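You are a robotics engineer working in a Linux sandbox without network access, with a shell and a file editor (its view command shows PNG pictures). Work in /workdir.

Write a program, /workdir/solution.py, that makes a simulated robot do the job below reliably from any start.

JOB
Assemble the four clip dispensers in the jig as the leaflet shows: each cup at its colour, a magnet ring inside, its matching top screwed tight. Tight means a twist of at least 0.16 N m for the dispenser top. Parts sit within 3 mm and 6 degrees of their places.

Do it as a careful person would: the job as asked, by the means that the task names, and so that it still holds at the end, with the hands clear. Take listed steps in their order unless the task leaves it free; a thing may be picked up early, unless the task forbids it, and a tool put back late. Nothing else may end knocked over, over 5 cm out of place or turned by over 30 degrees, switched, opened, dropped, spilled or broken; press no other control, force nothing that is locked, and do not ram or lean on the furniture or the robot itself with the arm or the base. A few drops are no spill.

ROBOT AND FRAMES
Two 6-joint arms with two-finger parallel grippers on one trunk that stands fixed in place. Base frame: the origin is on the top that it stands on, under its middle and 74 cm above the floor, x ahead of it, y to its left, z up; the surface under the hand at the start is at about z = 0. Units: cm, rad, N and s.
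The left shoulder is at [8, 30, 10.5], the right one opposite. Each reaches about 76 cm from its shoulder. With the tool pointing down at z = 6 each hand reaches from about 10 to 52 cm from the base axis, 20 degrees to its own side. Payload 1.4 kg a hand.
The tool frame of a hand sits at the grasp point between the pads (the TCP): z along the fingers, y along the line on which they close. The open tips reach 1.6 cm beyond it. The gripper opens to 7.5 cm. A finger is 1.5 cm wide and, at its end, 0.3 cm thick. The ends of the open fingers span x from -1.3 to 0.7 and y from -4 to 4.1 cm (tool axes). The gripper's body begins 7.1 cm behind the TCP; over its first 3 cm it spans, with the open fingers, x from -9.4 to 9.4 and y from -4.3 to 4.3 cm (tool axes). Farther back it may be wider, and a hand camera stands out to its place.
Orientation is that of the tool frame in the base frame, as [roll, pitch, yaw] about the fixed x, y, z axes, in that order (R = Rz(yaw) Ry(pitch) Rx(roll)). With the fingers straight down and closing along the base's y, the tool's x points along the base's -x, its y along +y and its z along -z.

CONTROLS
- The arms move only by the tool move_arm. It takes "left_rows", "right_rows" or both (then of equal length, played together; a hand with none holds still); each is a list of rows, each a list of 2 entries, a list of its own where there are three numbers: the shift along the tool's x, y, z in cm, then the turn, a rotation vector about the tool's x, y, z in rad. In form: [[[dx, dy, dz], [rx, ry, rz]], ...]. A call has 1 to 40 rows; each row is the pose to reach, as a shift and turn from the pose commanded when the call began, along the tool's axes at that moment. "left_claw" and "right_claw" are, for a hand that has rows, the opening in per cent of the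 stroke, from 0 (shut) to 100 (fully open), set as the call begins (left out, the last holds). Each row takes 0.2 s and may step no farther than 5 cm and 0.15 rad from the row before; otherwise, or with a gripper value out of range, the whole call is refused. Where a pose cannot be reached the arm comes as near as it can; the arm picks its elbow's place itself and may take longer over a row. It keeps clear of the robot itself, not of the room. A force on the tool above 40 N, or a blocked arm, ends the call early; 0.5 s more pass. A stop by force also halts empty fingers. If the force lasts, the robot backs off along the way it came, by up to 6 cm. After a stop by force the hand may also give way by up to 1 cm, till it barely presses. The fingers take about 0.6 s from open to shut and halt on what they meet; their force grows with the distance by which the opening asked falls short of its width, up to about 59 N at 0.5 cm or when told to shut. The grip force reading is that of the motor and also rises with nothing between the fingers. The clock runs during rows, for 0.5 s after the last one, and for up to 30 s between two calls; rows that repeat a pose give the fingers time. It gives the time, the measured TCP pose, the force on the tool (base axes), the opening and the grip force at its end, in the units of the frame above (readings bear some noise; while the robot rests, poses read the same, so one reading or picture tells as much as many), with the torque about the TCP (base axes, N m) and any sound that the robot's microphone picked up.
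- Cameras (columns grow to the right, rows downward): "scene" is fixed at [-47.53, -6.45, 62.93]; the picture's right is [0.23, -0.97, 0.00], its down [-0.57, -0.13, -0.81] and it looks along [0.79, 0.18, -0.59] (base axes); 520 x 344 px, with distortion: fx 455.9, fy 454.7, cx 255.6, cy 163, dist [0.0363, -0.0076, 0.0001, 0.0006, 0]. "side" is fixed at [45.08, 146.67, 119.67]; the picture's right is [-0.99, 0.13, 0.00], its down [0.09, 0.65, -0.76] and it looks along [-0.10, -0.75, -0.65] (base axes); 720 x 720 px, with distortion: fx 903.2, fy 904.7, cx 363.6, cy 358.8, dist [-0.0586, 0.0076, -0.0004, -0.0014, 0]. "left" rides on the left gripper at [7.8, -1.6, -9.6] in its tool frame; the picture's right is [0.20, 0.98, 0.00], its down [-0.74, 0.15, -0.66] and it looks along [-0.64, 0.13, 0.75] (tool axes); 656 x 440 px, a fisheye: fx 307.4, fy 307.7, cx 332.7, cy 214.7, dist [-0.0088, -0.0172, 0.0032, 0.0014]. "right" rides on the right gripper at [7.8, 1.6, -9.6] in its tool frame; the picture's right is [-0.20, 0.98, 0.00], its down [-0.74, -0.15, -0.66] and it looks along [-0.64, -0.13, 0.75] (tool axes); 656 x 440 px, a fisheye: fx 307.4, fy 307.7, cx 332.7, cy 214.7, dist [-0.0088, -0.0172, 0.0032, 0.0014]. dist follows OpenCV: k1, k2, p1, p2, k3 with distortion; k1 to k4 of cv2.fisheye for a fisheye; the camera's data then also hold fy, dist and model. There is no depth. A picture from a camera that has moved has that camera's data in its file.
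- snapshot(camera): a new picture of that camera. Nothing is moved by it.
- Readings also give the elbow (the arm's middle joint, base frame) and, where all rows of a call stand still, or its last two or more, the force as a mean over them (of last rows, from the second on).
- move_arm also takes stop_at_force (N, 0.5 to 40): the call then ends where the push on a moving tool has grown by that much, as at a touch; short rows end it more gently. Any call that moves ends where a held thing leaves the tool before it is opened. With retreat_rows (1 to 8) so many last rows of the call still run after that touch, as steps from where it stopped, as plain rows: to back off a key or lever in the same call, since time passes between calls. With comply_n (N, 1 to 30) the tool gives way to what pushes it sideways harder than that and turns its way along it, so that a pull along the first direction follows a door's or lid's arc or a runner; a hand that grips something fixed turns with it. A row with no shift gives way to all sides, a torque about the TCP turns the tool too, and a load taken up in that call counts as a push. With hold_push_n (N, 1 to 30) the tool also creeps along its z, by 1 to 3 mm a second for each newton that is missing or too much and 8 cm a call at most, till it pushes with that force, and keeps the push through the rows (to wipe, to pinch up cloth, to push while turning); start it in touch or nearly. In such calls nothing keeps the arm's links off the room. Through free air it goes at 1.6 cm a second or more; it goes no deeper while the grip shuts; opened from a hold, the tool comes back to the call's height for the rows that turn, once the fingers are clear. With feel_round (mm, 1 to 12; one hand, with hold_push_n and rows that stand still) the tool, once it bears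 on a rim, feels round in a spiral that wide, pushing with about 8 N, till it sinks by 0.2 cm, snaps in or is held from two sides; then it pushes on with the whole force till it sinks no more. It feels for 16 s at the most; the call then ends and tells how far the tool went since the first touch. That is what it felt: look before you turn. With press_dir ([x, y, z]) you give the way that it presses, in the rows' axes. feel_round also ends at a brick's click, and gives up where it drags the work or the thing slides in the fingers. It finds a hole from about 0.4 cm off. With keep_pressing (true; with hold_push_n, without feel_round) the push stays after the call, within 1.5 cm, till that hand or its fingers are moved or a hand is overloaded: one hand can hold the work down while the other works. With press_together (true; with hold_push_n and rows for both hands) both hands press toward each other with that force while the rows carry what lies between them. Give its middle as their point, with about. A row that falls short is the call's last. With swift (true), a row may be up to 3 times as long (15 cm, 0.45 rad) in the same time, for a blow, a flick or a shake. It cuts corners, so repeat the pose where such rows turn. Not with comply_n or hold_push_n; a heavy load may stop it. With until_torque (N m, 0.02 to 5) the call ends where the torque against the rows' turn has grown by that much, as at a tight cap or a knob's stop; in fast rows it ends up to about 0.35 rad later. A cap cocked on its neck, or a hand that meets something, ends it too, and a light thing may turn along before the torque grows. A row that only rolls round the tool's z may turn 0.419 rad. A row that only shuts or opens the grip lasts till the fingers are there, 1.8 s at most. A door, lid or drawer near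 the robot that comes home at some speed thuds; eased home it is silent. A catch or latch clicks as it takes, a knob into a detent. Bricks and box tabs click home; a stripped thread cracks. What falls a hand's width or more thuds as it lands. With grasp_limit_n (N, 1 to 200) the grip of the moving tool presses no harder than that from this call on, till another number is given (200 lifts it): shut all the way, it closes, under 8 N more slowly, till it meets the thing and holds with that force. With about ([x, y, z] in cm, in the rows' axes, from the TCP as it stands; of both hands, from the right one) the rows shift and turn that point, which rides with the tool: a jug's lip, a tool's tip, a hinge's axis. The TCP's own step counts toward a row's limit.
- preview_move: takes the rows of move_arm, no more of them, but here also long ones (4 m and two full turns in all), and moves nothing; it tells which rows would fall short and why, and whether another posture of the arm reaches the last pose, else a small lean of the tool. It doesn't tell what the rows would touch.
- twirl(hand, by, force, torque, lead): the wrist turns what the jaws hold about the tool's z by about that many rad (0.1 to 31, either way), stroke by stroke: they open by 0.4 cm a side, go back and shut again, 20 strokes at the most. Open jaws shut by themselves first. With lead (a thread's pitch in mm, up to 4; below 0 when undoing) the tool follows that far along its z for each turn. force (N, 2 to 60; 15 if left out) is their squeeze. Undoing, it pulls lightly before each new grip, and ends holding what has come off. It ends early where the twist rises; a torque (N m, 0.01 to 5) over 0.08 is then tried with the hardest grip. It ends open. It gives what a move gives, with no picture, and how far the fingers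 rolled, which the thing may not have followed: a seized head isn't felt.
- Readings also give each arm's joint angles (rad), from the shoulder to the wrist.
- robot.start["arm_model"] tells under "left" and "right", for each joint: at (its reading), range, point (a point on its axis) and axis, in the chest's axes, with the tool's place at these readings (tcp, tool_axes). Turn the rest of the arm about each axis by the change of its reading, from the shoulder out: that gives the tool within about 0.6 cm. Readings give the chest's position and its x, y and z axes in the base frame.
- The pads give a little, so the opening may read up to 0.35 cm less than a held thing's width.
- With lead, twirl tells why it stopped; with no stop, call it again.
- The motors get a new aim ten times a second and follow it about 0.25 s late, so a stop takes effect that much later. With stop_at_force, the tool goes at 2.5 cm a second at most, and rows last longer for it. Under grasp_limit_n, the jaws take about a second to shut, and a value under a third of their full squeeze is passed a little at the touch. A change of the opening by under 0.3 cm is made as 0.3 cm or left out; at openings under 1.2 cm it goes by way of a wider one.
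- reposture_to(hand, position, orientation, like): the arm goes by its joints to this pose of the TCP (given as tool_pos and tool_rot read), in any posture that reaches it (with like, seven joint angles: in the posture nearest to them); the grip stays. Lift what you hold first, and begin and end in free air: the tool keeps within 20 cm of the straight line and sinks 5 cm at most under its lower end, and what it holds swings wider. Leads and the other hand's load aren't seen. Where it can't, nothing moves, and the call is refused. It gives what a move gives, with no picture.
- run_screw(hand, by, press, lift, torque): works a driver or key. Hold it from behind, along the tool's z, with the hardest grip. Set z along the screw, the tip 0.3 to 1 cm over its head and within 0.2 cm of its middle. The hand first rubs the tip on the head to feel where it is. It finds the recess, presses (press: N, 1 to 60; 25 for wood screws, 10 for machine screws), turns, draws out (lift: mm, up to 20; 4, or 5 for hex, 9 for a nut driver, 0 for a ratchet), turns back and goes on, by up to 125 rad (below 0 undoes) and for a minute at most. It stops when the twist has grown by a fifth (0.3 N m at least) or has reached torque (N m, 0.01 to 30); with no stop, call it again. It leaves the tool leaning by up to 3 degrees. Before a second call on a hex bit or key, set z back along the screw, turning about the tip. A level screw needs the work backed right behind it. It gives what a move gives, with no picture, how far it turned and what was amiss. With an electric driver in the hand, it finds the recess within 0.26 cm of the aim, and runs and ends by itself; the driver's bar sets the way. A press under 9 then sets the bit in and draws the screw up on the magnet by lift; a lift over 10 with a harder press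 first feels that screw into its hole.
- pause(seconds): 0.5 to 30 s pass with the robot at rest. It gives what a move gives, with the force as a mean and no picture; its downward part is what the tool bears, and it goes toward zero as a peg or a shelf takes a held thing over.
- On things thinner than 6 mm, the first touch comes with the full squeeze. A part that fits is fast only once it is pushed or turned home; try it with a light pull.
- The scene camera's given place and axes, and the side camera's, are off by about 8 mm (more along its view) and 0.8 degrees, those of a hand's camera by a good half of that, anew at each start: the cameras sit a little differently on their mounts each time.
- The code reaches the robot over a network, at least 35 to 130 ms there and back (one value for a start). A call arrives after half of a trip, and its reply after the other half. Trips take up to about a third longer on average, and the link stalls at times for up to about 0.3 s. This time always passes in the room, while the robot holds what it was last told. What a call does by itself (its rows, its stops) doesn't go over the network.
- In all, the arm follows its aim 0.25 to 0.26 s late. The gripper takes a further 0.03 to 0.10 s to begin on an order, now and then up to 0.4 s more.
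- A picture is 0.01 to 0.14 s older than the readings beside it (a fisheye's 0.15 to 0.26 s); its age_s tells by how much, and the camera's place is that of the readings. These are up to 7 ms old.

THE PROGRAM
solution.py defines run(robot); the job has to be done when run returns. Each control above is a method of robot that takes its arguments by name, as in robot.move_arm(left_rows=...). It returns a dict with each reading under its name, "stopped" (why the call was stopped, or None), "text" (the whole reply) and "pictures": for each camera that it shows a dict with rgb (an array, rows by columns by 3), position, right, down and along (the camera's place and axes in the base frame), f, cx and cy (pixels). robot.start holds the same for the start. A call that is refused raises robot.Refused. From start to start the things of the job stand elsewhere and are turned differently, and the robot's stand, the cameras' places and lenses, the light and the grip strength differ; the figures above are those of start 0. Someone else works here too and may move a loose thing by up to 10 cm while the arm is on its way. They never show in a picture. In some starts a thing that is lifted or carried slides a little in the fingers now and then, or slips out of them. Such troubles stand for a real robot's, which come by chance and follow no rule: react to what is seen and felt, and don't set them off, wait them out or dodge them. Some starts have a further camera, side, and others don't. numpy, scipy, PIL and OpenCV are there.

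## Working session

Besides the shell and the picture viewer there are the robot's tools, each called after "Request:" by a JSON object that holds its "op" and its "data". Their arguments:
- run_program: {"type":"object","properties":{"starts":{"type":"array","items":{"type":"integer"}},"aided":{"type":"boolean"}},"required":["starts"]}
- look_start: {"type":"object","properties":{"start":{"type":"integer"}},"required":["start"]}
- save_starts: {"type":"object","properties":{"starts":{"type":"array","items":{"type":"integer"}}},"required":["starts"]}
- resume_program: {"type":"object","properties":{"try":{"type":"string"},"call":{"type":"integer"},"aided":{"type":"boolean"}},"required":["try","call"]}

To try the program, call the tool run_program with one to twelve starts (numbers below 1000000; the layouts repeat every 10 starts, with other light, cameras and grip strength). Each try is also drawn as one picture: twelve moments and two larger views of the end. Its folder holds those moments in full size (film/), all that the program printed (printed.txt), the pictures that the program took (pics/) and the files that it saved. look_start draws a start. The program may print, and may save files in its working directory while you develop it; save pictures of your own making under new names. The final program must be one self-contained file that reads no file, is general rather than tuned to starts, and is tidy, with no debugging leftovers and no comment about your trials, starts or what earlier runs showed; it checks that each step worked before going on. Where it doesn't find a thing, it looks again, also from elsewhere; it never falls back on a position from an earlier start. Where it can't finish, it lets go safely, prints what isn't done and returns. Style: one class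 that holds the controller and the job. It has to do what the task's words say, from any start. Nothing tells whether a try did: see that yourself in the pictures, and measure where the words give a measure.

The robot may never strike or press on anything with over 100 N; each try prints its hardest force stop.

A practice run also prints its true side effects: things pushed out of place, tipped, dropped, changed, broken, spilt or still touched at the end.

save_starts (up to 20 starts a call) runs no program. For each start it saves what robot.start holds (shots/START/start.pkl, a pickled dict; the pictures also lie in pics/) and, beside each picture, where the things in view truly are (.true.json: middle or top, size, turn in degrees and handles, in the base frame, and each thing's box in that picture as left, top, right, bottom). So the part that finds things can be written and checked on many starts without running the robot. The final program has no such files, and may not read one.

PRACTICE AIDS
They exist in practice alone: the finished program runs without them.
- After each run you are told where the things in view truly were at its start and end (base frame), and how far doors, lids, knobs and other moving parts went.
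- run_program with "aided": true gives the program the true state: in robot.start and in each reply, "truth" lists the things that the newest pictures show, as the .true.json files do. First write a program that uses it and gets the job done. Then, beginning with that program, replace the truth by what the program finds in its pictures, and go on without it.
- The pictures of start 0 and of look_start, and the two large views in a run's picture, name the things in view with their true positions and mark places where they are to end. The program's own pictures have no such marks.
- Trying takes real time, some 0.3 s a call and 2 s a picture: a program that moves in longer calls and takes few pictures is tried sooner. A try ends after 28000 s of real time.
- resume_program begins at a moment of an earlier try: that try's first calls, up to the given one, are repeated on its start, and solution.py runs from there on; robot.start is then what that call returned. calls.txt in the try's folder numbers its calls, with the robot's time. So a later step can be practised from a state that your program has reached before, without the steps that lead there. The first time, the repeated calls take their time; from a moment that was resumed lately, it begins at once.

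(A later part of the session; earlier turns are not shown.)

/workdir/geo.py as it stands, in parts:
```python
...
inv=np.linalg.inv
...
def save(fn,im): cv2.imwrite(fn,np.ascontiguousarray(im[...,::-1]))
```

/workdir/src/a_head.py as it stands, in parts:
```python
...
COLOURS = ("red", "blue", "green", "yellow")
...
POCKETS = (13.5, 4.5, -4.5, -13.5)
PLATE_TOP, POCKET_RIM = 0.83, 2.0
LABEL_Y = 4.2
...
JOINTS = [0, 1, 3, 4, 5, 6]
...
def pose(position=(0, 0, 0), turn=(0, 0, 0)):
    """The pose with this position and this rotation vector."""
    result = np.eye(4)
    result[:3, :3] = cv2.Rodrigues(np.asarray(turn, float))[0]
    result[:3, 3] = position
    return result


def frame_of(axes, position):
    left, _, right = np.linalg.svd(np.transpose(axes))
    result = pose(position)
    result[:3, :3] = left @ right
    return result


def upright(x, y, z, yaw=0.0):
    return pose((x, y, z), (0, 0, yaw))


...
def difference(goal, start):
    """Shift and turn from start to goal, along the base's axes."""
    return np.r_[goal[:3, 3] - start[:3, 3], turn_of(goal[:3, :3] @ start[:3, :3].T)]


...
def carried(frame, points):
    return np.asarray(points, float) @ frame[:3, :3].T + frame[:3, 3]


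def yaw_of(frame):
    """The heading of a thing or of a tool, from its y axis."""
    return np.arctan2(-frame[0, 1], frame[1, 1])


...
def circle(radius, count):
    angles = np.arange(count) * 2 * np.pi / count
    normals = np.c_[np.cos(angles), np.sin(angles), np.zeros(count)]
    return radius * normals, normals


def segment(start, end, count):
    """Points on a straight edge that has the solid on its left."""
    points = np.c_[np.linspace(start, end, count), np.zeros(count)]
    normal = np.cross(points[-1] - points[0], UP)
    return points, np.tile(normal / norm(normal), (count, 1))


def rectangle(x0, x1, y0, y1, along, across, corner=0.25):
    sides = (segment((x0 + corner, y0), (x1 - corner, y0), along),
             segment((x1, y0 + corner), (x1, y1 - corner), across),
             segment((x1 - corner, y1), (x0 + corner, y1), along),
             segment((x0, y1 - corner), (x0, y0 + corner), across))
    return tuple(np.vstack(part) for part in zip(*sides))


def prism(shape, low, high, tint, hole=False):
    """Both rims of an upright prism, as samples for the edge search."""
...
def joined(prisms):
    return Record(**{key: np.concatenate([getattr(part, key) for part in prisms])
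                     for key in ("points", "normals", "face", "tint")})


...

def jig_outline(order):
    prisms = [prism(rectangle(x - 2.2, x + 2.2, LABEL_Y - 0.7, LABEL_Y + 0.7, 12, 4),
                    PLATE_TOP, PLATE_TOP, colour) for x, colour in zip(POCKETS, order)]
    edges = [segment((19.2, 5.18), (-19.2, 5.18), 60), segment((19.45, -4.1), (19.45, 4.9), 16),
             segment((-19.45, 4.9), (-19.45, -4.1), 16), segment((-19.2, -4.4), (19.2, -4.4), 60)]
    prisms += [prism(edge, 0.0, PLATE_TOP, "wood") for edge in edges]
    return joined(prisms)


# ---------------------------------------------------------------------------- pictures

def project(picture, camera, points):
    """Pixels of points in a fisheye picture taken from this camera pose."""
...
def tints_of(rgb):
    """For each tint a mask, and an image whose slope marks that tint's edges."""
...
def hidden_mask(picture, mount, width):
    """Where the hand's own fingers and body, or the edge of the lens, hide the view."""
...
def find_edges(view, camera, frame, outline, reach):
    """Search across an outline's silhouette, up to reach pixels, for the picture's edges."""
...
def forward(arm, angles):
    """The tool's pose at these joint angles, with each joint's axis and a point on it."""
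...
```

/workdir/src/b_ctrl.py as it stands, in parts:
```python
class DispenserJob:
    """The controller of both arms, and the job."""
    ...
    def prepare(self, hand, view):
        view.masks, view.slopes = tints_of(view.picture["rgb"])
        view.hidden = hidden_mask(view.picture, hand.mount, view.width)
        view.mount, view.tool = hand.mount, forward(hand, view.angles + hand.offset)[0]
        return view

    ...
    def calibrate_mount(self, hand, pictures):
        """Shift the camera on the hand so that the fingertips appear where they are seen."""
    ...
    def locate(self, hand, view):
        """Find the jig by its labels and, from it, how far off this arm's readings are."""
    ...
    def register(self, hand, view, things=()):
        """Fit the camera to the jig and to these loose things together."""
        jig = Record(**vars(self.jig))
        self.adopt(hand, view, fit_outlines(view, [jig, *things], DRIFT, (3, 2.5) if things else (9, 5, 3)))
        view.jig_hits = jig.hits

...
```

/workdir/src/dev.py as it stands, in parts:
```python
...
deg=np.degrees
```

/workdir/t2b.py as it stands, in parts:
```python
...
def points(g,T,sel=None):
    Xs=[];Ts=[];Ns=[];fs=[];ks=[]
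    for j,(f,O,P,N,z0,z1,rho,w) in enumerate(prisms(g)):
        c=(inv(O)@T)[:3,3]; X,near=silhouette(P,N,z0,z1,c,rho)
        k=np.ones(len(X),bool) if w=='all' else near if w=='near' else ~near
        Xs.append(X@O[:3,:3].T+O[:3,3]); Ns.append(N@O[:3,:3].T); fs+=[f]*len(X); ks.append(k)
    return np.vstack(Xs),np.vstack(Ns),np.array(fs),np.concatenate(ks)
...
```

```bash
cd /workdir; cat src/b_ctrl.py; cat src/dev.py; cat src/exp1.py
```

```text
class DispenserJob:
    """The controller of both arms, and the job."""

    def __init__(self, robot):
        self.robot = robot
        self.left, self.right = (self.new_hand(name) for name in ("left", "right"))
        self.jig = self.board = None
        self.order = COLOURS
        self.things = []
        self.take_readings(robot.start)

    def new_hand(self, name):
        start = self.robot.start
        model, chest = start["arm_model"][name], np.eye(4)
        chest[:3, :3], chest[:3, 3] = np.transpose(start["chest axes"]), start["chest position"]
        axes = np.array(model["axis"])[JOINTS] @ chest[:3, :3].T
        tool = chest @ frame_of(model["tool_axes"], model["tcp"])
        hand = Record(name=name, axes=axes / norm(axes, axis=1, keepdims=True), tool=tool,
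                      points=carried(chest, model["point"])[JOINTS],
                      reference=np.array(model["at"])[JOINTS], limits=np.array(model["range"])[JOINTS],
                      offset=np.zeros(6), command=tool, held=None, located=False)
        hand.aim = hand.reference.copy()
        picture = start["pictures"][name]
        hand.mount = inv(tool) @ frame_of([picture[key] for key in ("right", "down", "along")],
                                          picture["position"])
        return hand

    # ------------------------------------------------------------------------ moving

    def take_readings(self, reply):
        self.reply = reply
        for hand in (self.left, self.right):
            hand.angles = np.array(reply[hand.name + "_joint angles"])[JOINTS]
            hand.width = reply[hand.name + "_gripper_width"]
            hand.force = np.array(reply[hand.name + "_wrist_force"])

    def tool(self, hand):
        """Where the tool truly is, as far as the last picture tells."""
        return forward(hand, hand.angles + hand.offset)[0]

    def play(self, hand, aims, opening=None, **options):
        """Send the motors through these joint aims, a row each."""
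        rows, last = [], hand.command
        for aim in aims:
            goal = forward(hand, aim)[0]
            step = difference(goal, last)
            count = int(max(norm(step[:3]) / 4.5, norm(step[3:]) / 0.135)) + 1
            rows += [nudged(last, step * (k + 1) / count) for k in range(count)]
            last = goal
        if opening is not None:
            options[hand.name + "_claw"] = float(np.clip(100 * opening / STROKE, 0, 100))
        for first in range(0, len(rows), 40):
            steps = [inv(hand.command) @ row for row in rows[first:first + 40]]
            options[hand.name + "_rows"] = [[step[:3, 3].tolist(), turn_of(step).tolist()] for step in steps]
            self.take_readings(self.robot.move_arm(**options))
            if self.reply["stopped"]:
                hand.aim = hand.angles.copy()
                hand.command = forward(hand, hand.aim)[0]
                raise Trouble(f"the {hand.name} arm was stopped: {self.reply['stopped']}")
            hand.command = hand.command @ steps[-1]
        hand.aim = np.array(aims[-1])

    def follow(self, hand, path, opening=None, **options):
        """Lead the joints along a path of readings, each aim ahead by its joint's friction."""
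        aims, aim, anchor = [], hand.aim.copy(), hand.angles.copy()
        for angles in path:
            moving = abs(angles - anchor) > 0.001
            aim = np.where(moving, angles + DEAD_BAND * np.sign(angles - anchor), aim)
            anchor = np.where(moving, angles, anchor)
            aims.append(aim)
        self.play(hand, aims + [aim], opening, **options)

    def joint_path(self, hand, goals, pace, seed=None):
        """Joint readings along straight lines through these true tool poses, pace cm apart."""
        angles = hand.angles + hand.offset if seed is None else seed
        last, path = forward(hand, angles)[0], []
        for goal in goals:
            step = difference(goal, last)
            count = int(max(norm(step[:3]), 35 * norm(step[3:])) / pace) + 1
            for k in range(count):
                angles = inverse(hand, nudged(last, step * (k + 1) / count), angles)
                if angles is None:
                    return None
                path.append(angles - hand.offset)
            last = goal
        return path

    def move(self, hand, *goals, pace=3.0, opening=None, **options):
        path = self.joint_path(hand, goals, pace)
        if path is None:
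            raise Trouble(f"the {hand.name} arm cannot follow its way")
        self.follow(hand, path, opening, **options)

    # ------------------------------------------------------------------------ looking

    def snapshot(self, hand):
        picture = self.robot.snapshot(camera=hand.name)["pictures"][hand.name]
        return Record(picture=picture, angles=hand.angles.copy(), width=hand.width)

    def prepare(self, hand, view):
        view.masks, view.slopes = tints_of(view.picture["rgb"])
        view.hidden = hidden_mask(view.picture, hand.mount, view.width)
        view.mount, view.tool = hand.mount, forward(hand, view.angles + hand.offset)[0]
        return view

    def adopt(self, hand, view, tool):
        """Take a fitted tool pose as the truth about this arm's readings."""
        angles = inverse(hand, tool, view.angles + hand.offset)
        if angles is not None:
            view.tool, hand.offset = tool, angles - view.angles

    def calibrate_mount(self, hand, pictures):
        """Shift the camera on the hand so that the fingertips appear where they are seen."""
        lines = sight_lines(pictures[0], hand.mount, find_fingertips(pictures))
        span = STROKE + 2 * FINGERTIP[1]
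        depths = np.linalg.lstsq(np.c_[-lines[0], lines[1]], (0, span, 0), rcond=None)[0]
        position = np.array([FINGERTIP[0], 0, FINGERTIP[2]]) - depths @ lines / 2
        if norm(position - hand.mount[:3, 3]) > 2.5:
            return False
        hand.mount[:3, 3] = position
        return True

    def locate(self, hand, view):
        """Find the jig by its labels and, from it, how far off this arm's readings are."""
        labels = find_labels(view)
        if labels is None:
            return False
        order, pixels = zip(*labels)
        places = on_level(view.picture, view.tool @ view.mount, pixels, PLATE_TOP)
        along = places[0] - places[-1]
        seen = upright(*places.mean(axis=0)[:2], 0, np.arctan2(along[1], along[0])) @ pose((0, -LABEL_Y, 0))
        jig = Record(pose=seen, outline=jig_outline(order), doubt=np.array([3, 3, 1e-3, 1e-4, 1e-4, 0.2]))
        doubt = np.array([0.1, 0.1, 0.5, 0.05, 0.05, 0.005])
        if self.jig:
            jig, doubt = self.jig, np.array([1, 1, 0.5, 0.05, 0.05, 0.05])
        spots = [(x, LABEL_Y, PLATE_TOP) for x in POCKETS]

        def gaps(steps):
            frame = nudged(jig.pose, steps[6:] * jig.doubt)
            camera = nudged(view.tool, steps[:6] * doubt) @ view.mount
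            return np.r_[(project(view.picture, camera, carried(frame, spots)) - pixels).ravel(), steps]

        steps = least_squares(gaps, np.zeros(12)).x
        trial = Record(**{**vars(jig), "pose": nudged(jig.pose, steps[6:] * jig.doubt)})
        rough = Record(**{**vars(view), "tool": nudged(view.tool, steps[:6] * doubt)})
        tool = fit_outlines(rough, [trial], doubt, (9, 6, 4, 2.5, 2.5))
        if trial.match < 0.55:
            return False
        if not self.jig:
            self.order, self.jig = order, trial
            self.jig.pose = upright(*trial.pose[:2, 3], 0, yaw_of(trial.pose))
            self.jig.doubt = FIXED
        self.adopt(hand, view, tool)
        hand.located = True
        return True

    def register(self, hand, view, things=()):
        """Fit the camera to the jig and to these loose things together."""
        jig = Record(**vars(self.jig))
        self.adopt(hand, view, fit_outlines(view, [jig, *things], DRIFT, (3, 2.5) if things else (9, 5, 3)))
        view.jig_hits = jig.hits

    def look(self, hand):
        view = self.prepare(hand, self.snapshot(hand))
        self.register(hand, view)
        return view

    def detect(self, view, kind, tint, centre, span, base=0.0):
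        """All parts of this kind and tint that stand within span of centre, the surest first."""
        found = []
        for x, y in candidates(view, kind, tint, centre, span, base):
            trials = [Record(kind=kind, tint=tint, outline=part_outline(kind, tint),
                             pose=upright(x, y, base, yaw), doubt=LYING[kind])
                      for yaw in (np.arange(4) * np.pi / 8 if kind == "cup" else [0])]
            for trial in trials:
                fit_outlines(view, [trial], FIXED, (5, 3, 2.5))
            best = max(trials, key=lambda trial: trial.hits)
            if best.match > 0.5 and best.share > 0.5 and best.hits > 20:
                found.append(best)
        found.sort(key=lambda thing: -thing.hits)
        return [thing for index, thing in enumerate(found)
                if all(apart(thing.pose, other.pose) > 2.5 for other in found[:index])]

import pickle, time
np.set_printoptions(suppress=True, linewidth=220, precision=2)
class Recorder:
    def __init__(s, robot):
        s._r=robot; s.start=robot.start; s.Refused=robot.Refused; s.log=[('start',{},dict(robot.start))]; s.n=0; s.truth=robot.start.get('truth')
    def __getattr__(s, name):
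        def call(**kw):
            r=getattr(s._r,name)(**kw); s.n+=1; s.log.append((name,kw,dict(r)))
            if name=='snapshot': s.truth=r.get('truth')
            return r
        return call
    def save(s): pickle.dump(s.log,open('log.pkl','wb'))
deg=np.degrees
def run(robot):
    rec=Recorder(robot); j=DispenserJob(rec); h=j.left
    try:
        j.move(h,tool_pose((30,20,18),-0.5)); v1=j.snapshot(h)
        j.move(h,tool_pose((40,30,16),0.0,0.35)); v2=j.snapshot(h)
        print('mount',j.calibrate_mount(h,[robot.start['pictures']['left'],v1.picture,v2.picture]),h.mount[:3,3])
        print('locate',j.locate(h,j.prepare(h,v1)),j.order,j.jig.pose[:3,3],deg(yaw_of(j.jig.pose)),j.jig.match,deg(h.offset))
        def show(tag,goal=None):
            o=h.offset.copy(); v=j.look(h)
            e=difference(v.tool,forward(h,h.angles)[0])
            print(tag,'hits',v.jig_hits,'offset',deg(h.offset),'err',e[:3],deg(e[3:]),'' if goal is None else ('miss',difference(v.tool,goal)*[1,1,1,57,57,57]))
        for p,yaw,tilt in (((20,8,16),-1.1,0),((44,21,9),-0.785,0),((27,1,9),-0.785,0)):
            g=tool_pose(p,yaw,tilt); j.move(h,g); show('tour',g)
        g=tool_pose((34,9,8),-0.785); j.move(h,raised(g,3),g); show('tour',g)
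        for joint in (3,4,0):
            a0=h.aim.copy(); q0=h.angles.copy(); t0=j.tool(h); J=jacobian_of(h,q0)[1]; o0=h.offset.copy()
            for d in (1.5,1.75,2.0,2.25,1.0,0.75,0.5,0.25):
                a=a0.copy(); a[joint]=q0[joint]+np.radians(d)*(0.6 if joint==0 else 1); j.play(h,[a,a]); v=j.look(h)
                print('joint',joint,'aim',round(deg(a[joint]-q0[joint]),2),'read',deg(h.angles-q0),'true',deg(h.angles+h.offset-q0-o0),'pos',difference(v.tool,t0)[:3])
        j.move(h,tool_pose((30,28,16),0.0))
        h=j.right
        j.move(h,tool_pose((22,-14,18),0.75)); v1=j.snapshot(h)
        j.move(h,tool_pose((20,-20,16),0.3)); v2=j.snapshot(h)
        print('mount',j.calibrate_mount(h,[robot.start['pictures']['right'],v1.picture,v2.picture]),h.mount[:3,3])
        print('locate',j.locate(h,j.prepare(h,v1)),deg(h.offset))
        r=rec.reposture_to(hand='right',position=j.reply['right_tool_pos'],orientation=j.reply['right_tool_rot'])
        print(r['t']-j.reply['t'],deg(np.array(r['right_joint angles'])[JOINTS]-h.angles),r['stopped'])
    finally:
        rec.save()
```

View /workdir/start0/pics/000_side.png

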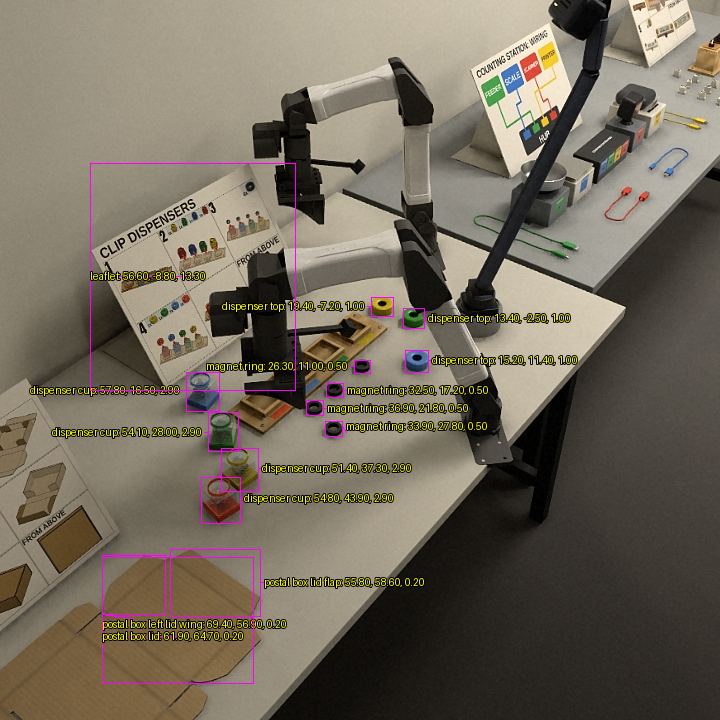

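```bash
cd /workdir; cat t9.py; echo ------; cat t10.py; echo -----; cat t2.py | head -120; ls v | head -80
```

```text
from fit0 import *
import json,glob
G,fr=pickle.load(open('fit003b.pkl','rb'))
def board(x,y,yaw,lean):
    return planar(x,y,np.radians(yaw+180))@se3(np.array([0,9.65,0,0,0,0]))@se3(np.array([0,0,0,0,0,np.pi]))@se3(np.array([0,0,0,np.pi/2-np.radians(lean),0,0]))
ims=[]
for i in (1,0,11,6):
    p,T,_=fr[i]
    ims.append(ortho(p,T,0,-23,23,-2,32,20,board(56.6,-8.8,-136,30)))
save('v/a.png',np.vstack([np.hstack(ims[:2]),np.hstack(ims[2:])]))
for i in range(10):
    print([t['centre'] for f in glob.glob(f'shots/{i}/pics/*.true.json') for t in json.load(open(f))['things'] if t['name']=='postal box lid'][:1],end='')
------
from geo import *
def pr(p,X):
    T=campose(p); Y=(np.array(X,float)-T[:3,3])@T[:3,:3]
    return cv2.projectPoints(Y,np.zeros(3),np.zeros(3),np.array([[p['f'],0,p['cx']],[0,p['fy'],p['cy']],[0,0,1]]),np.array(p['dist']))[0][:,0]
ims=[]
for s,c in ((0,'side'),(1,'side')):
    p=pickle.load(open(f'shots/{s}/start.pkl','rb'))['pictures'][c]; im=p['rgb'].copy()
    for x in (0,-10):
      for z in range(0,60,10):
        a=np.linspace(0,6.3,30); u=pr(p,np.c_[x+(5 if z==0 else 2.5)*np.cos(a),(5 if z==0 else 2.5)*np.sin(a),0*a+z])
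        cv2.polylines(im,[u.round().astype(np.int32)],True,(255,0,255) if x==0 else (0,255,0),1)
    ims.append(cv2.resize(im,(720,720)))
save('v/a.png',np.hstack(ims))
-----
from fit0 import *
import sys
L=[e for e in pickle.load(open('runs/003_start0/log.pkl','rb')) if e['cam']=='left']
tr=L[0]['r']['truth']
rings=[t['centre'][:2] for t in tr if t['name']=='magnet ring']
cups=[(t['centre'][0],t['centre'][1],np.radians(t['yaw'])) for t in tr if t['name']=='dispenser cup']
tops=[t['centre'][:2] for t in tr if t['name']=='dispenser top']
cols=['red','blue','green','yellow']
G=dict(jx=36.6,jy=9.3,ja=np.radians(44.5),pitch=9.5,ly=4.5,lw=2.0,lh=0.7,ph=0.5,px=20.5,py0=-3.7,py1=5.5,rr=1.6,rh=1.0,tr=2.35,th=2.0,trho=0.3,cw=2.3,ch=1.1,br=1.95,bz0=5.3,bz1=5.8,bi=1.75,ri=0.9,ti=0.9,tiz=1.8)
keys=list(G)
def prisms(g):
    J=planar(g['jx'],g['jy'],g['ja']); o=[]
    for i,c in enumerate(cols):
        o.append((c,J,*rect((1.5-i)*g['pitch'],g['ly'],g['lw'],g['lh'],10,3),g['ph'],g['ph'],0,'all'))
    P,N=rect(0,(g['py0']+g['py1'])/2,g['px'],(g['py1']-g['py0'])/2,40,10)
    k=N[:,1]>-0.5
    o.append(('wood',J,P[k],N[k],0,g['ph'],0,'all'))
    for r in rings:
        o.append(('dark',planar(*r,0),*circle(g['rr'],30),0,g['rh'],0,'all'))
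        P,N=circle(g['ri'],20)
    for t,c in zip(tops,cols): o.append((c,planar(*t,0),*circle(g['tr'],30),0,g['th'],g['trho'],'far'));o.append((c,planar(*t,0),*circle(g['tr'],30),0,g['th'],0,'near'))
    for t,c in zip(cups,cols):
        o.append((c,planar(*t),*rect(0,0,g['cw'],g['cw'],8,8,0.4),0,g['ch'],0,'near'))
        o.append((c,planar(*t),*circle(g['br'],30),g['bz0'],g['bz1'],0,'far'))
    return o
def points(g,T,sel=None):
    Xs=[];Ts=[];Ns=[];fs=[];ks=[]
    for j,(f,O,P,N,z0,z1,rho,w) in enumerate(prisms(g)):
        c=(inv(O)@T)[:3,3]; X,near=silhouette(P,N,z0,z1,c,rho)
        k=np.ones(len(X),bool) if w=='all' else near if w=='near' else ~near
        Xs.append(X@O[:3,:3].T+O[:3,3]); Ns.append(N@O[:3,:3].T); fs+=[f]*len(X); ks.append(k)
    return np.vstack(Xs),np.vstack(Ns),np.array(fs),np.concatenate(ks)
fr=[]
for e in L:
    p=e['r']['pictures']['left']; F=feats(p['rgb']); fr.append(dict(p=p,T0=campose(p),T=campose(p),F=F,m=fingermask(F['f']),e=e))
def match(fr,g,rad):
    p,T=fr['p'],fr['T']; X,N,fs,k=points(g,T)
    uv=proj(p,T,X); t=proj(p,T,X+0.01*np.cross([0,0,1.],N))-uv; t/=np.linalg.norm(t,axis=1)[:,None]
    n=np.c_[t[:,1],-t[:,0]]; n*=np.sign(((proj(p,T,X+0.01*N)-uv)*n).sum(1))[:,None]
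    k&=(uv[:,0]>2)&(uv[:,0]<653)&(uv[:,1]>2)&(uv[:,1]<437)
    d=np.zeros(len(X))
    for f in set(fs):
        i=np.where(k&(fs==f))[0]
        if len(i): d[i],ok,b=search(fr['F'][f],uv[i],n[i],rad,12); k[i]=ok
    q=uv+n*d[:,None]; qi=np.clip(q.round().astype(int),0,[655,439]); k&=~fr['m'][qi[:,1],qi[:,0]]
    fr.update(q=q[k],n=n[k],k=k,uv=uv[k])
def res(fr,g,T):
    X=points(g,T)[0][fr['k']]; return ((proj(fr['p'],T,X)-fr['q'])*fr['n']).sum(1)
def onecam(f,g,rad,sc):
    match(f,g,rad); X=points(g,f['T'])[0][f['k']]
    r=least_squares(lambda v:np.r_[((proj(f['p'],f['T']@se3(v),X)-f['q'])*f['n']).sum(1),log3(inv(f['T0'])@f['T']@se3(v))*[1,1,1,10,10,10]],np.zeros(6),loss='cauchy',f_scale=sc)
    f['T']=f['T']@se3(r.x)
for f in fr:
    for rad,sc in ((20,8),(20,6),(14,4),(10,3),(6,2),(4,1)): onecam(f,G,rad,sc)
for it in range(8):
    for f in fr: match(f,G,3 if it>2 else 5)
    n=len(keys); H=np.eye(n+6*len(fr))*1e-1; b=np.zeros(n+6*len(fr)); allr=[]
    for i,f in enumerate(fr):
        r=res(f,G,f['T']); J=np.zeros((len(r),len(b)))
        for j,kk in enumerate(keys):
            g=dict(G); g[kk]+=1e-4; J[:,j]=np.clip((res(f,g,f['T'])-r)/1e-4,-3000,3000)
        for j in range(6): J[:,n+6*i+j]=np.clip((res(f,G,f['T']@se3(np.eye(6)[j]*1e-5))-r)/1e-5,-3000,3000)
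        w=1/(1+(r/0.5)**2); H+=J.T@(J*w[:,None]); b-=J.T@(w*r); allr.append(r)
    d=np.linalg.solve(H,b)
    for j,kk in enumerate(keys): G[kk]+=d[j]
    for i,f in enumerate(fr): f['T']=f['T']@se3(d[n+6*i:n+6*i+6])
    print(it,np.median(np.abs(np.concatenate(allr))))
print({k:round(float(v),3) for k,v in G.items()})
ims=[]
for f in fr:
    r=res(f,G,f['T']); tool=pose_of(f['e']['last'],'left'); Tt=f['T']@inv(f['T0'])@tool
    print(len(r),np.median(abs(r)).round(2),'tool',tool[:3,3].round(1),'dpos',(Tt[:3,3]-tool[:3,3]).round(2),'drot(world)',np.degrees(Rot.from_matrix(Tt[:3,:3]@tool[:3,:3].T).as_rotvec()).round(2),'tool',np.degrees(log3(inv(tool)@Tt)[3:]).round(2), f['e']['last']['left_joint angles'])
    im=cv2.resize(f['p']['rgb'],None,fx=2,fy=2,interpolation=cv2.INTER_CUBIC)
    X,N,fs,k=points(G,f['T'])
    for u in proj(f['p'],f['T'],X[k]): cv2.circle(im,tuple((u*2+0.5).round().astype(int).tolist()),1,(255,0,255),-1)
    ims.append(im)
save('v/a.png',np.vstack([ims[4][:600],ims[9][:600]]))
pickle.dump((G,[(f['p'],f['T'],f['e']['last']) for f in fr]),open('fit003.pkl','wb'))
a.png
b.png
left.png
scene.png
```

```bash
cd /workdir; cat > t11.py <<'EOF'
import pickle, sys, numpy as np, cv2
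exec(open('src/a_head.py').read())
from geo import save
G,fr=pickle.load(open('fit003b.pkl','rb'))
print({k:round(float(v),3) for k,v in G.items()})
J=upright(G['jx'],G['jy'],0,G['ja'])
def ortho(p,T,z,x0,x1,y0,y1,s):
    x,y=np.meshgrid(np.arange(x0,x1,1/s),np.arange(y0,y1,1/s))
    P=carried(J,np.dstack([-x,y,0*x+z]))
    uv=project(p,T,P).astype(np.float32)
    im=cv2.remap(p['rgb'],uv[...,0],uv[...,1],cv2.INTER_CUBIC)
    return im
for i,(p,T,l) in enumerate(fr): print(i,(inv(J)@T)[:3,3].round(1),np.round(l['left_tool_pos'],1))
ims=[ortho(fr[i][0],fr[i][1],z,-22,22,-7,7,28) for i,z in ((4,0.83),(4,2.0),(9,0.83))]
for im in ims:
    for y in (-4.4,-3.15,-2.35,2.35,3.15,5.2):
        for x in range(0,im.shape[1],40): im[round((y+7)*28),x:x+4]=(255,0,255)
save('v/a.png',np.vstack(ims))
EOF
python3 t11.py
```

```text
{'jx': 37.151, 'jy': 9.511, 'ja': 0.786, 'pitch': 9.002, 'ly': 4.722, 'lw': 2.202, 'lh': 0.703, 'ph': 0.858, 'px': 19.452, 'py0': -4.366, 'py1': 5.689, 'rr': 1.598, 'rh': 0.835, 'tr': 2.285, 'th': 1.804, 'trho': -0.017, 'cw': 2.266, 'ch': 1.276, 'br': 1.869, 'bz0': 5.244, 'bz1': 5.746, 'bi': 1.611, 'ri': 0.968, 'ti': 0.961, 'tiz': 1.769, 'riz0': -0.001, 'riz1': 0.917, 'rz0': 0.077, 'tiz0': 1.663, 'cz0': 0.083, 'biz0': 5.404, 'biz1': 5.69}
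0 [ 5.6 14.5 24.1] [38.  24.9 14.9]
1 [-3.7  9.6 23.1] [35.1 15.  13.9]
2 [-8.6 11.2 21.2] [29.9  7.9 12.2]
3 [-17.4   9.3  21. ] [24.8  0.1 12.2]
4 [-1.6  9.8 17.3] [36.  11.9  8.2]
5 [-6.9  1.8 17.6] [35.8 11.9  7.6]
6 [ 8.  11.3 17.1] [41.8 19.8  8.2]
7 [ 4.  18.9 15.2] [33.9 27.1  5.9]
8 [11.9 10.5 16.7] [49.1 26.7 11.9]
9 [14.8  9.  13.7] [52.2 27.8  8.9]
10 [16.5 17.2 19.3] [44.9 37.3 11.9]
11 [-1.2 18.6 26.5] [30.5 19.8 17.5]
12 [-13.2  21.5  21.1] [18.1 10.  12.2]
13 [-1.5 19.4 22.9] [29.7 20.2 13.8]
14 [-1.5 19.4 22.9] [29.8 20.2 13.8]
```

View /workdir/v/a.png

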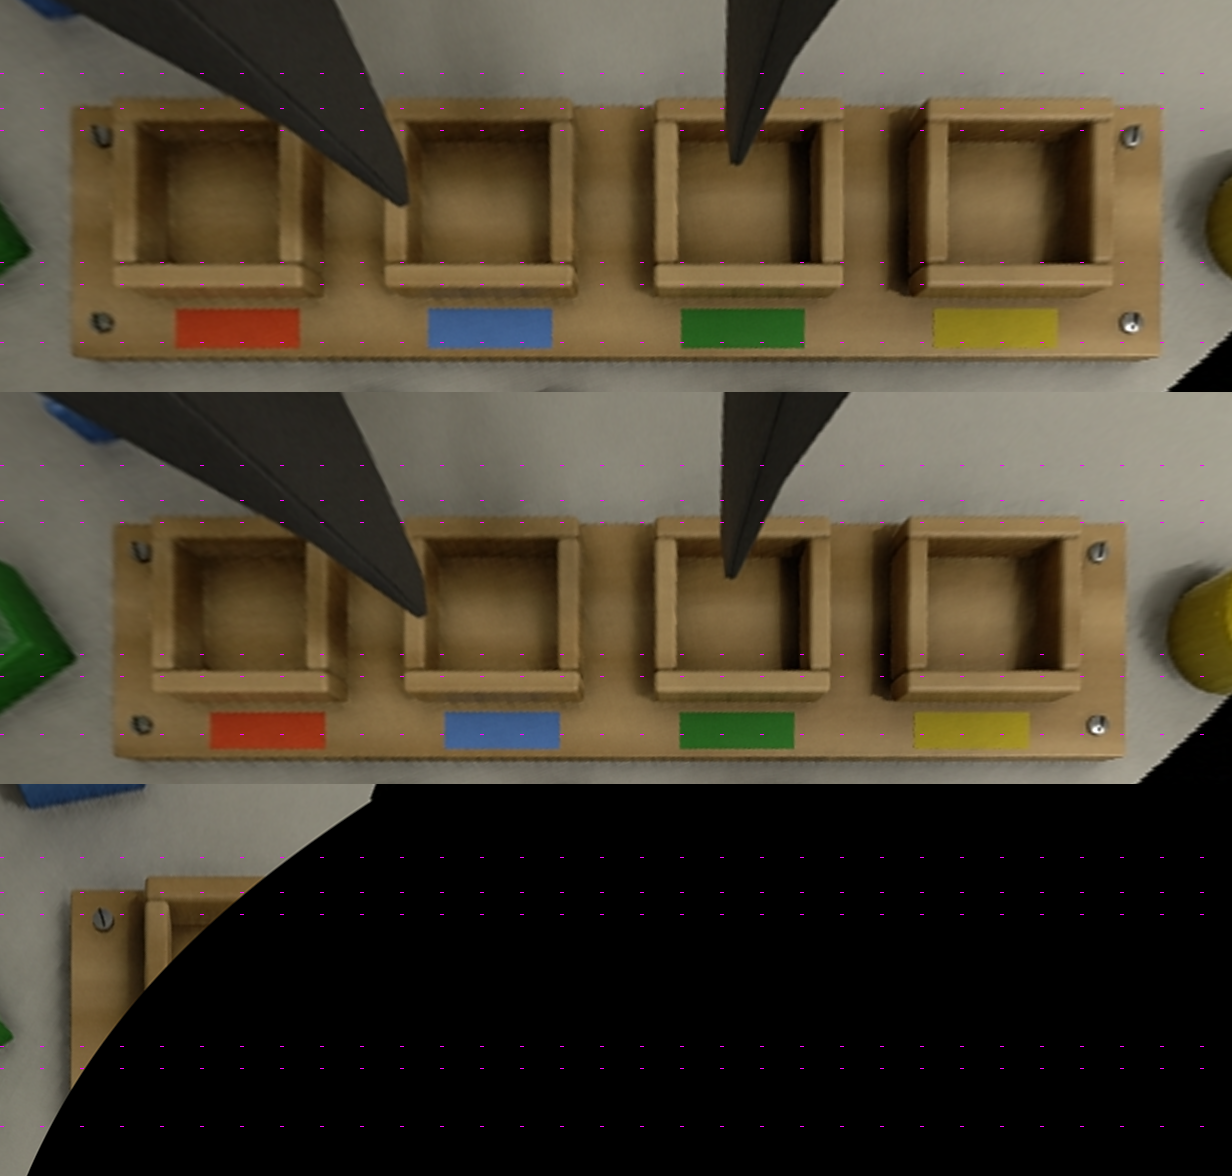

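```bash
cd /workdir; cat > t12.py <<'EOF'
import pickle, sys, numpy as np, cv2
exec(open('src/a_head.py').read())
from geo import save
G,fr=pickle.load(open('fit003b.pkl','rb'))
J0=upright(G['jx'],G['jy'],0,G['ja'])@pose((0,0.55,0))
mount=None
g=dict(ly=4.17,lw=2.2,lh=0.7,ph=0.85,px=19.45,y0=-3.75,y1=5.14,rim=2.0,out=3.15,inn=2.35,innx=2.35,outx=3.15,dy=0.0,lz=0.85)
keys=list(g)
def model(g):
    pr=[prism(rectangle(x-g['lw'],x+g['lw'],g['ly']-g['lh'],g['ly']+g['lh'],12,4),g['lz'],g['lz'],c) for x,c in zip(POCKETS,COLOURS)]
    e=[segment((19.2,g['y1']),(-19.2,g['y1']),60),segment((g['px'],-3.4),(g['px'],4.9),16),segment((-g['px'],4.9),(-g['px'],-3.4),16)]
    e+=[segment((x-0.6,g['y0']),(x+0.6,g['y0']),5) for x in (-18.4,-9,0,9,18.4)]
    pr+=[prism(k,0,g['ph'],'wood') for k in e]
    for x in POCKETS:
        pr.append(prism(segment((x-2.8,-g['out']),(x+2.8,-g['out']),10),g['rim'],g['rim'],'wood'))
        pr.append(prism(rectangle(x-g['innx'],x+g['innx'],-g['inn'],g['inn'],8,8,0.4),g['rim'],g['rim'],'bright',hole=True))
        pr.append(prism(segment((x+2.8,g['out']),(x-2.8,g['out']),10),g['rim'],g['rim'],'bright'))
    o=joined(pr); o.points=o.points+(0,g['dy'],0); return o
views=[]
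for i in (0,1,2,3,4,5,6,11,12,13):
    p,T,l=fr[i]; v=Record(picture=p,cam=T.copy(),T0=T.copy())
    tool=np.eye(4); 
    from scipy.spatial.transform import Rotation as R
    tool[:3,:3]=R.from_euler('xyz',l['left_tool_rot']).as_matrix(); tool[:3,3]=l['left_tool_pos']
    m=inv(tool)@frame_of([p[k] for k in ('right','down','along')],p['position']); m[:3,3]=(7.3,-1.57,-9.1)
    v.masks,v.slopes=tints_of(p['rgb']); v.hidden=hidden_mask(p,m,l['left_gripper_width'])
    v.masks['bright']=v.masks['wood']; v.slopes['bright']=-v.slopes['black']*1.3
    views.append(v)
for it in range(6):
    o=model(g); ob=[]
    for v in views:
        e=find_edges(v,v.cam,J0,o,3 if it<2 else 2)
        idx=np.array([np.argmin(norm(o.points-q,axis=1)) for q in e.points]); ob.append((idx,e))
    def res(x):
        o=model(dict(zip(keys,x))); return np.concatenate([((project(v.picture,v.cam,carried(J0,o.points[i]))-e.pixels)*e.across).sum(1) for v,(i,e) in zip(views,ob)])
    r=least_squares(lambda x:np.r_[res(x),(x-list(g.values()))*0.3],list(g.values()),loss='cauchy',f_scale=0.4)
    g=dict(zip(keys,r.x))
    print(it,np.median(abs(r.fun)).round(3),{k:round(float(x),3) for k,x in g.items()})
o=model(g); ims=[]
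for v,(i,e) in zip(views,ob):
    r=((project(v.picture,v.cam,carried(J0,o.points[i]))-e.pixels)*e.across).sum(1)
    im=cv2.resize(v.picture['rgb'],None,fx=2,fy=2,interpolation=cv2.INTER_CUBIC)
    for u,k in zip(e.pixels,r): cv2.circle(im,tuple((u*2+0.5).round().astype(int).tolist()),1,(0,255,255) if abs(k)<0.6 else (255,0,255),-1)
    ims.append(im)
save('v/a.png',np.vstack([ims[4][:560],ims[1][:560]]))
print(J0[:3,3])
EOF
python3 t12.py
```

```text
0 0.119 {'ly': 4.193, 'lw': 2.202, 'lh': 0.703, 'ph': 0.802, 'px': 19.486, 'y0': -3.783, 'y1': 5.155, 'rim': 1.946, 'out': 3.133, 'inn': 2.397, 'innx': 2.396, 'outx': 3.15, 'dy': -0.016, 'lz': 0.869}
1 0.118 {'ly': 4.193, 'lw': 2.202, 'lh': 0.703, 'ph': 0.801, 'px': 19.487, 'y0': -3.785, 'y1': 5.155, 'rim': 1.947, 'out': 3.132, 'inn': 2.396, 'innx': 2.396, 'outx': 3.15, 'dy': -0.016, 'lz': 0.869}
2 0.117 {'ly': 4.193, 'lw': 2.202, 'lh': 0.703, 'ph': 0.801, 'px': 19.486, 'y0': -3.784, 'y1': 5.155, 'rim': 1.947, 'out': 3.132, 'inn': 2.396, 'innx': 2.396, 'outx': 3.15, 'dy': -0.016, 'lz': 0.869}
3 0.117 {'ly': 4.193, 'lw': 2.202, 'lh': 0.703, 'ph': 0.801, 'px': 19.486, 'y0': -3.784, 'y1': 5.155, 'rim': 1.947, 'out': 3.132, 'inn': 2.396, 'innx': 2.396, 'outx': 3.15, 'dy': -0.016, 'lz': 0.869}
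4 0.117 {'ly': 4.193, 'lw': 2.202, 'lh': 0.703, 'ph': 0.801, 'px': 19.486, 'y0': -3.784, 'y1': 5.155, 'rim': 1.947, 'out': 3.132, 'inn': 2.396, 'innx': 2.396, 'outx': 3.15, 'dy': -0.016, 'lz': 0.869}
5 0.117 {'ly': 4.193, 'lw': 2.202, 'lh': 0.703, 'ph': 0.801, 'px': 19.486, 'y0': -3.784, 'y1': 5.155, 'rim': 1.947, 'out': 3.132, 'inn': 2.396, 'innx': 2.396, 'outx': 3.15, 'dy': -0.016, 'lz': 0.869}
[36.76250184  9.89990389  0.        ]
```

View /workdir/v/a.png

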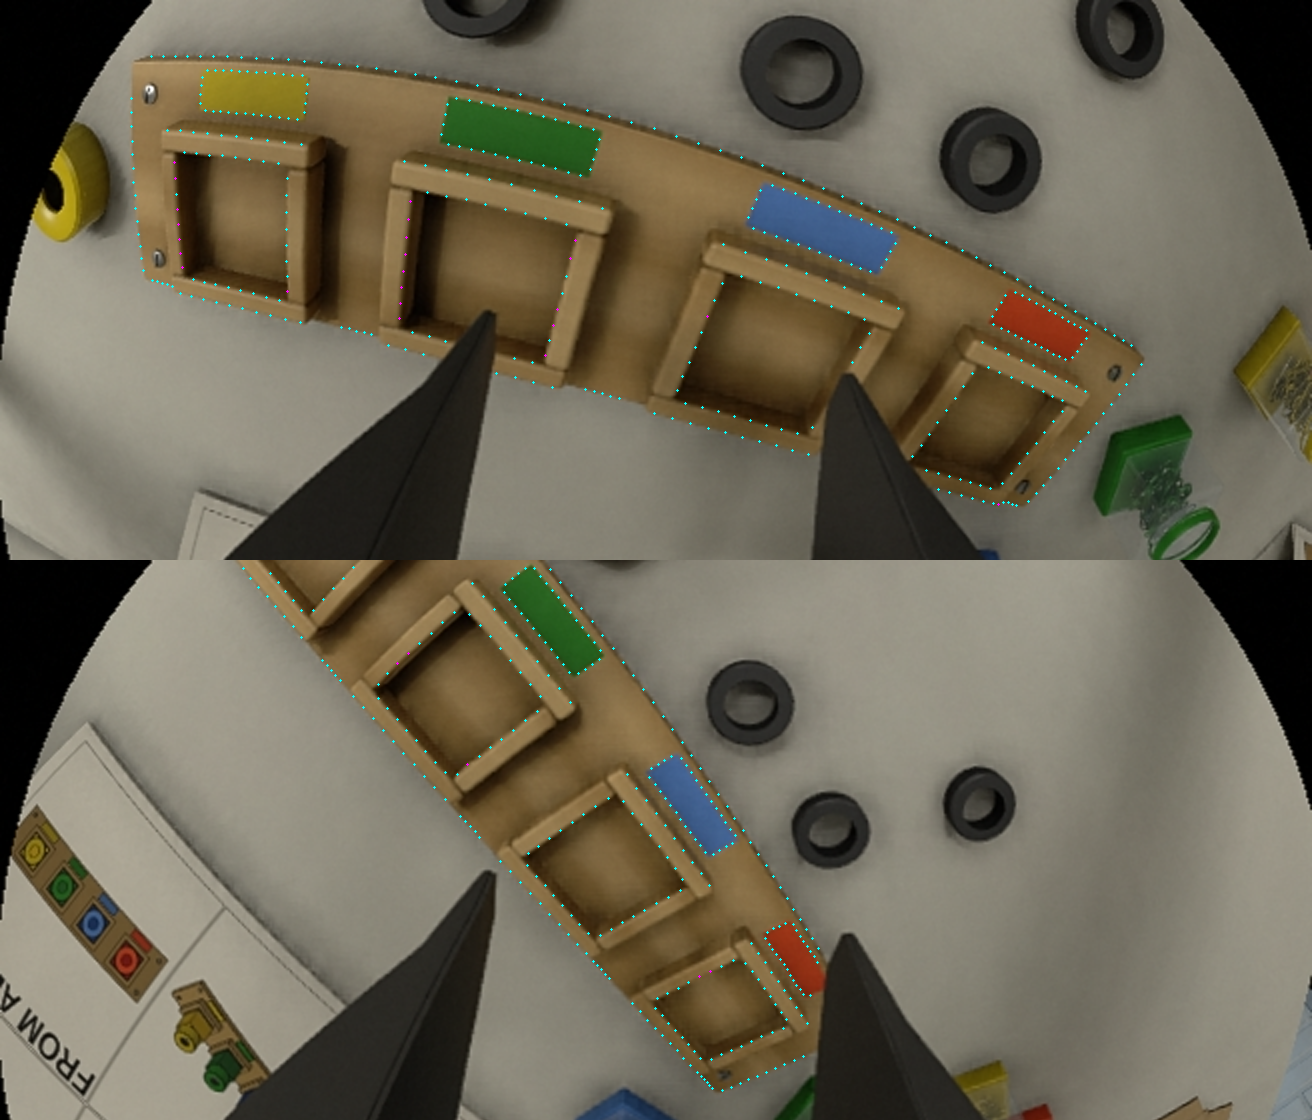

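```bash
cd /workdir; python3 - <<'EOF'
s=open('src/a_head.py').read()
a=s.index('def jig_outline'); b=s.index('# ---------------------------------------------------------------------------- pictures')
s=s[:a]+'''def jig_outline(order):
    prisms = []
    for x, colour in zip(POCKETS, order):
        prisms += [prism(rectangle(x - 2.2, x + 2.2, LABEL_Y - 0.7, LABEL_Y + 0.7, 12, 4), 0.87, 0.87, colour),
                   prism(segment((x - 2.8, -3.13), (x + 2.8, -3.13), 10), 1.95, 1.95, "wood")]
    edges = [segment((19.2, 5.16), (-19.2, 5.16), 60), segment((19.49, -3.4), (19.49, 4.9), 16),
             segment((-19.49, 4.9), (-19.49, -3.4), 16)]
    edges += [segment((x - 0.6, -3.78), (x + 0.6, -3.78), 4) for x in (-18.4, -9, 0, 9, 18.4)]
    return joined(prisms + [prism(edge, 0.0, PLATE_TOP, "wood") for edge in edges])


'''+s[b:]
s=s.replace('PLATE_TOP, POCKET_RIM = 0.83, 2.0','PLATE_TOP, POCKET_RIM = 0.8, 2.0')
open('src/a_head.py','w').write(s)
EOF
cat t8.py
```

```text
from fit0 import *
np.set_printoptions(suppress=True,linewidth=200)
G,fr=pickle.load(open('fit003.pkl','rb'))
X=se3(np.array([7.83,-1.61,-9.58,-0.600,-0.488,1.302]))
X[:3,3]+=np.array([0.68,0,1.45])-[1.21,-0.01,1.05]
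def contour(p,side):
    f=feats(p['rgb'])['f']; dark=((f.mean(2)<62)&(f.max(2)-f.min(2)<14)).astype(np.uint8)
    dark=cv2.morphologyEx(dark,cv2.MORPH_OPEN,np.ones((3,3)))
    n,lab=cv2.connectedComponents(dark); m=lab==lab[420,330]
    v,u=np.nonzero(m); d=rays(p,np.c_[u,v])@X[:3,:3].T
    ang=np.degrees(np.arctan2(-d[:,0],d[:,2])); s=d[:,1]/np.hypot(d[:,0],d[:,2])
    out={}
    for a in range(34,90,3):
        k=abs(ang-a)<0.3
        if k.any(): out[a]=s[k].min() if side<0 else s[k].max()
    return out
for side in (-1,1):
    A=contour(fr[9][0],side); B=contour(fr[13][0],side)
    for a in A:
        if a in B:
            r=side*3.75/(A[a]-B[a]); y=X[1,3]+r*A[a]
            print(side,a,np.round([X[0,3]-r*np.sin(np.radians(a)),abs(y)-3.75,X[2,3]+r*np.cos(np.radians(a))],2))
for i in range(10):
    import json,glob
    t=[t for f in glob.glob(f'shots/{i}/pics/*.true.json') for t in json.load(open(f))['things'] if t['name']=='leaflet'][0]
    print(t['centre'],t['size'],t['yaw'])
# leaflet corners in start 0
for i,uv in ((8,(180,92)),(1,(278,310)),(4,(99,247)),(3,(250,260)),(2,(-1,-1))):
    if uv[0]>0: print(i,onplane(fr[i][0],fr[i][1],uv,0).round(1))
```

```bash
cd /workdir; cat > off.py <<'EOF'
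import pickle, sys, time, numpy as np, cv2
exec(open('/workdir/src/a_head.py').read()); exec(open('/workdir/src/b_ctrl.py').read())
from geo import save
np.set_printoptions(suppress=True, linewidth=220, precision=2); deg=np.degrees
class Fake:
    def __init__(s,start): s.start=start
EOF
cat > t13.py <<'EOF'
from off import *
st=pickle.load(open('shots/0/start.pkl','rb'))
L=[e for e in pickle.load(open('runs/003_start0/log.pkl','rb')) if e['cam']=='left']
j=DispenserJob(Fake(st)); h=j.left
V=[Record(picture=e['r']['pictures']['left'],angles=np.array(e['last']['left_joint angles'])[JOINTS],width=e['last']['left_gripper_width']) for e in L]
print(j.calibrate_mount(h,[V[0].picture,V[11].picture,V[8].picture]),h.mount[:3,3])
t=time.time()
print(j.locate(h,j.prepare(h,V[11])),j.jig.pose[:3,3],deg(yaw_of(j.jig.pose)),j.jig.match,deg(h.offset),time.time()-t)
for i,v in enumerate(V):
    t=time.time(); j.register(h,j.prepare(h,v)); e=difference(v.tool,forward(h,v.angles)[0])
    print(i,v.jig_hits,deg(h.offset),e[:3],deg(e[3:]),round(time.time()-t,2))
EOF
python3 t13.py
```

```text
True [ 7.29 -1.58 -9.1 ]
True [36.81 10.04  0.  ] 44.80026285629838 1.0 [-0.57 -0.82  0.6  -0.71 -1.06 -0.56] 0.08615922927856445
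0 160 [-0.74 -0.64  0.6  -0.92 -1.49 -1.12] [0.14 0.05 0.07] [-1.62 -0.79 -0.36] 0.05
1 188 [-0.53 -0.66  0.68 -0.58 -1.13 -0.96] [-0.03  0.07  0.1 ] [-1.27 -0.07 -0.42] 0.06
2 268 [-0.36 -0.78  1.31 -0.82 -0.91 -0.24] [-0.18  0.1  -0.12] [-0.87  0.39  0.12] 0.06
3 272 [-0.07 -0.86  1.92 -1.45 -0.67 -0.74] [-0.17  0.08 -0.3 ] [-0.7   0.32 -0.68] 0.06
4 266 [-0.42 -0.72  1.1  -0.69 -1.06 -0.26] [-0.16  0.07 -0.05] [-1.06  0.29  0.16] 0.05
5 159 [-0.34 -0.85  1.14 -0.95 -0.85 -1.3 ] [-0.15  0.07  0.06] [-1.07 -0.24 -0.95] 0.06
6 198 [-0.36 -0.76  1.06 -0.86 -1.29 -0.4 ] [-0.1  -0.09 -0.02] [-1.39 -0.14 -0.06] 0.05
7 156 [-0.5  -0.68  0.47 -0.45 -1.25 -1.14] [-0.01 -0.03  0.12] [-1.32 -0.55 -0.61] 0.06
8 28 [-0.25 -0.82  0.78 -0.44 -1.41 -0.72] [-0.18 -0.15  0.2 ] [-0.95 -0.4  -1.05] 0.05
9 22 [-0.35 -0.82  0.96 -0.45 -1.38 -0.78] [-0.22 -0.05  0.14] [-0.87 -0.25 -0.98] 0.05
10 35 [-0.53 -0.48  0.26 -0.86 -1.55 -0.95] [0.24 0.04 0.21] [-1.09 -1.29 -0.73] 0.05
11 259 [-0.6  -0.82  0.6  -0.72 -1.08 -0.59] [0.01 0.01 0.08] [-1.36 -0.44 -0.01] 0.06
12 241 [-0.12 -0.62  1.06 -0.37 -0.62 -0.36] [-0.26  0.22 -0.18] [-0.27  0.57 -0.24] 0.05
13 244 [-0.38 -0.75  0.57 -0.58 -1.04 -0.79] [-0.05 -0.06  0.05] [-1.25 -0.29 -0.42] 0.06
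14 224 [-0.42 -0.79  0.65 -0.6  -1.08 -0.82] [-0.07 -0.04  0.04] [-1.28 -0.26 -0.41] 0.06
```

```bash
cd /workdir/src; cat a_head.py b_ctrl.py dev.py exp1.py > ../solution.py
```

```text
(no output)
```

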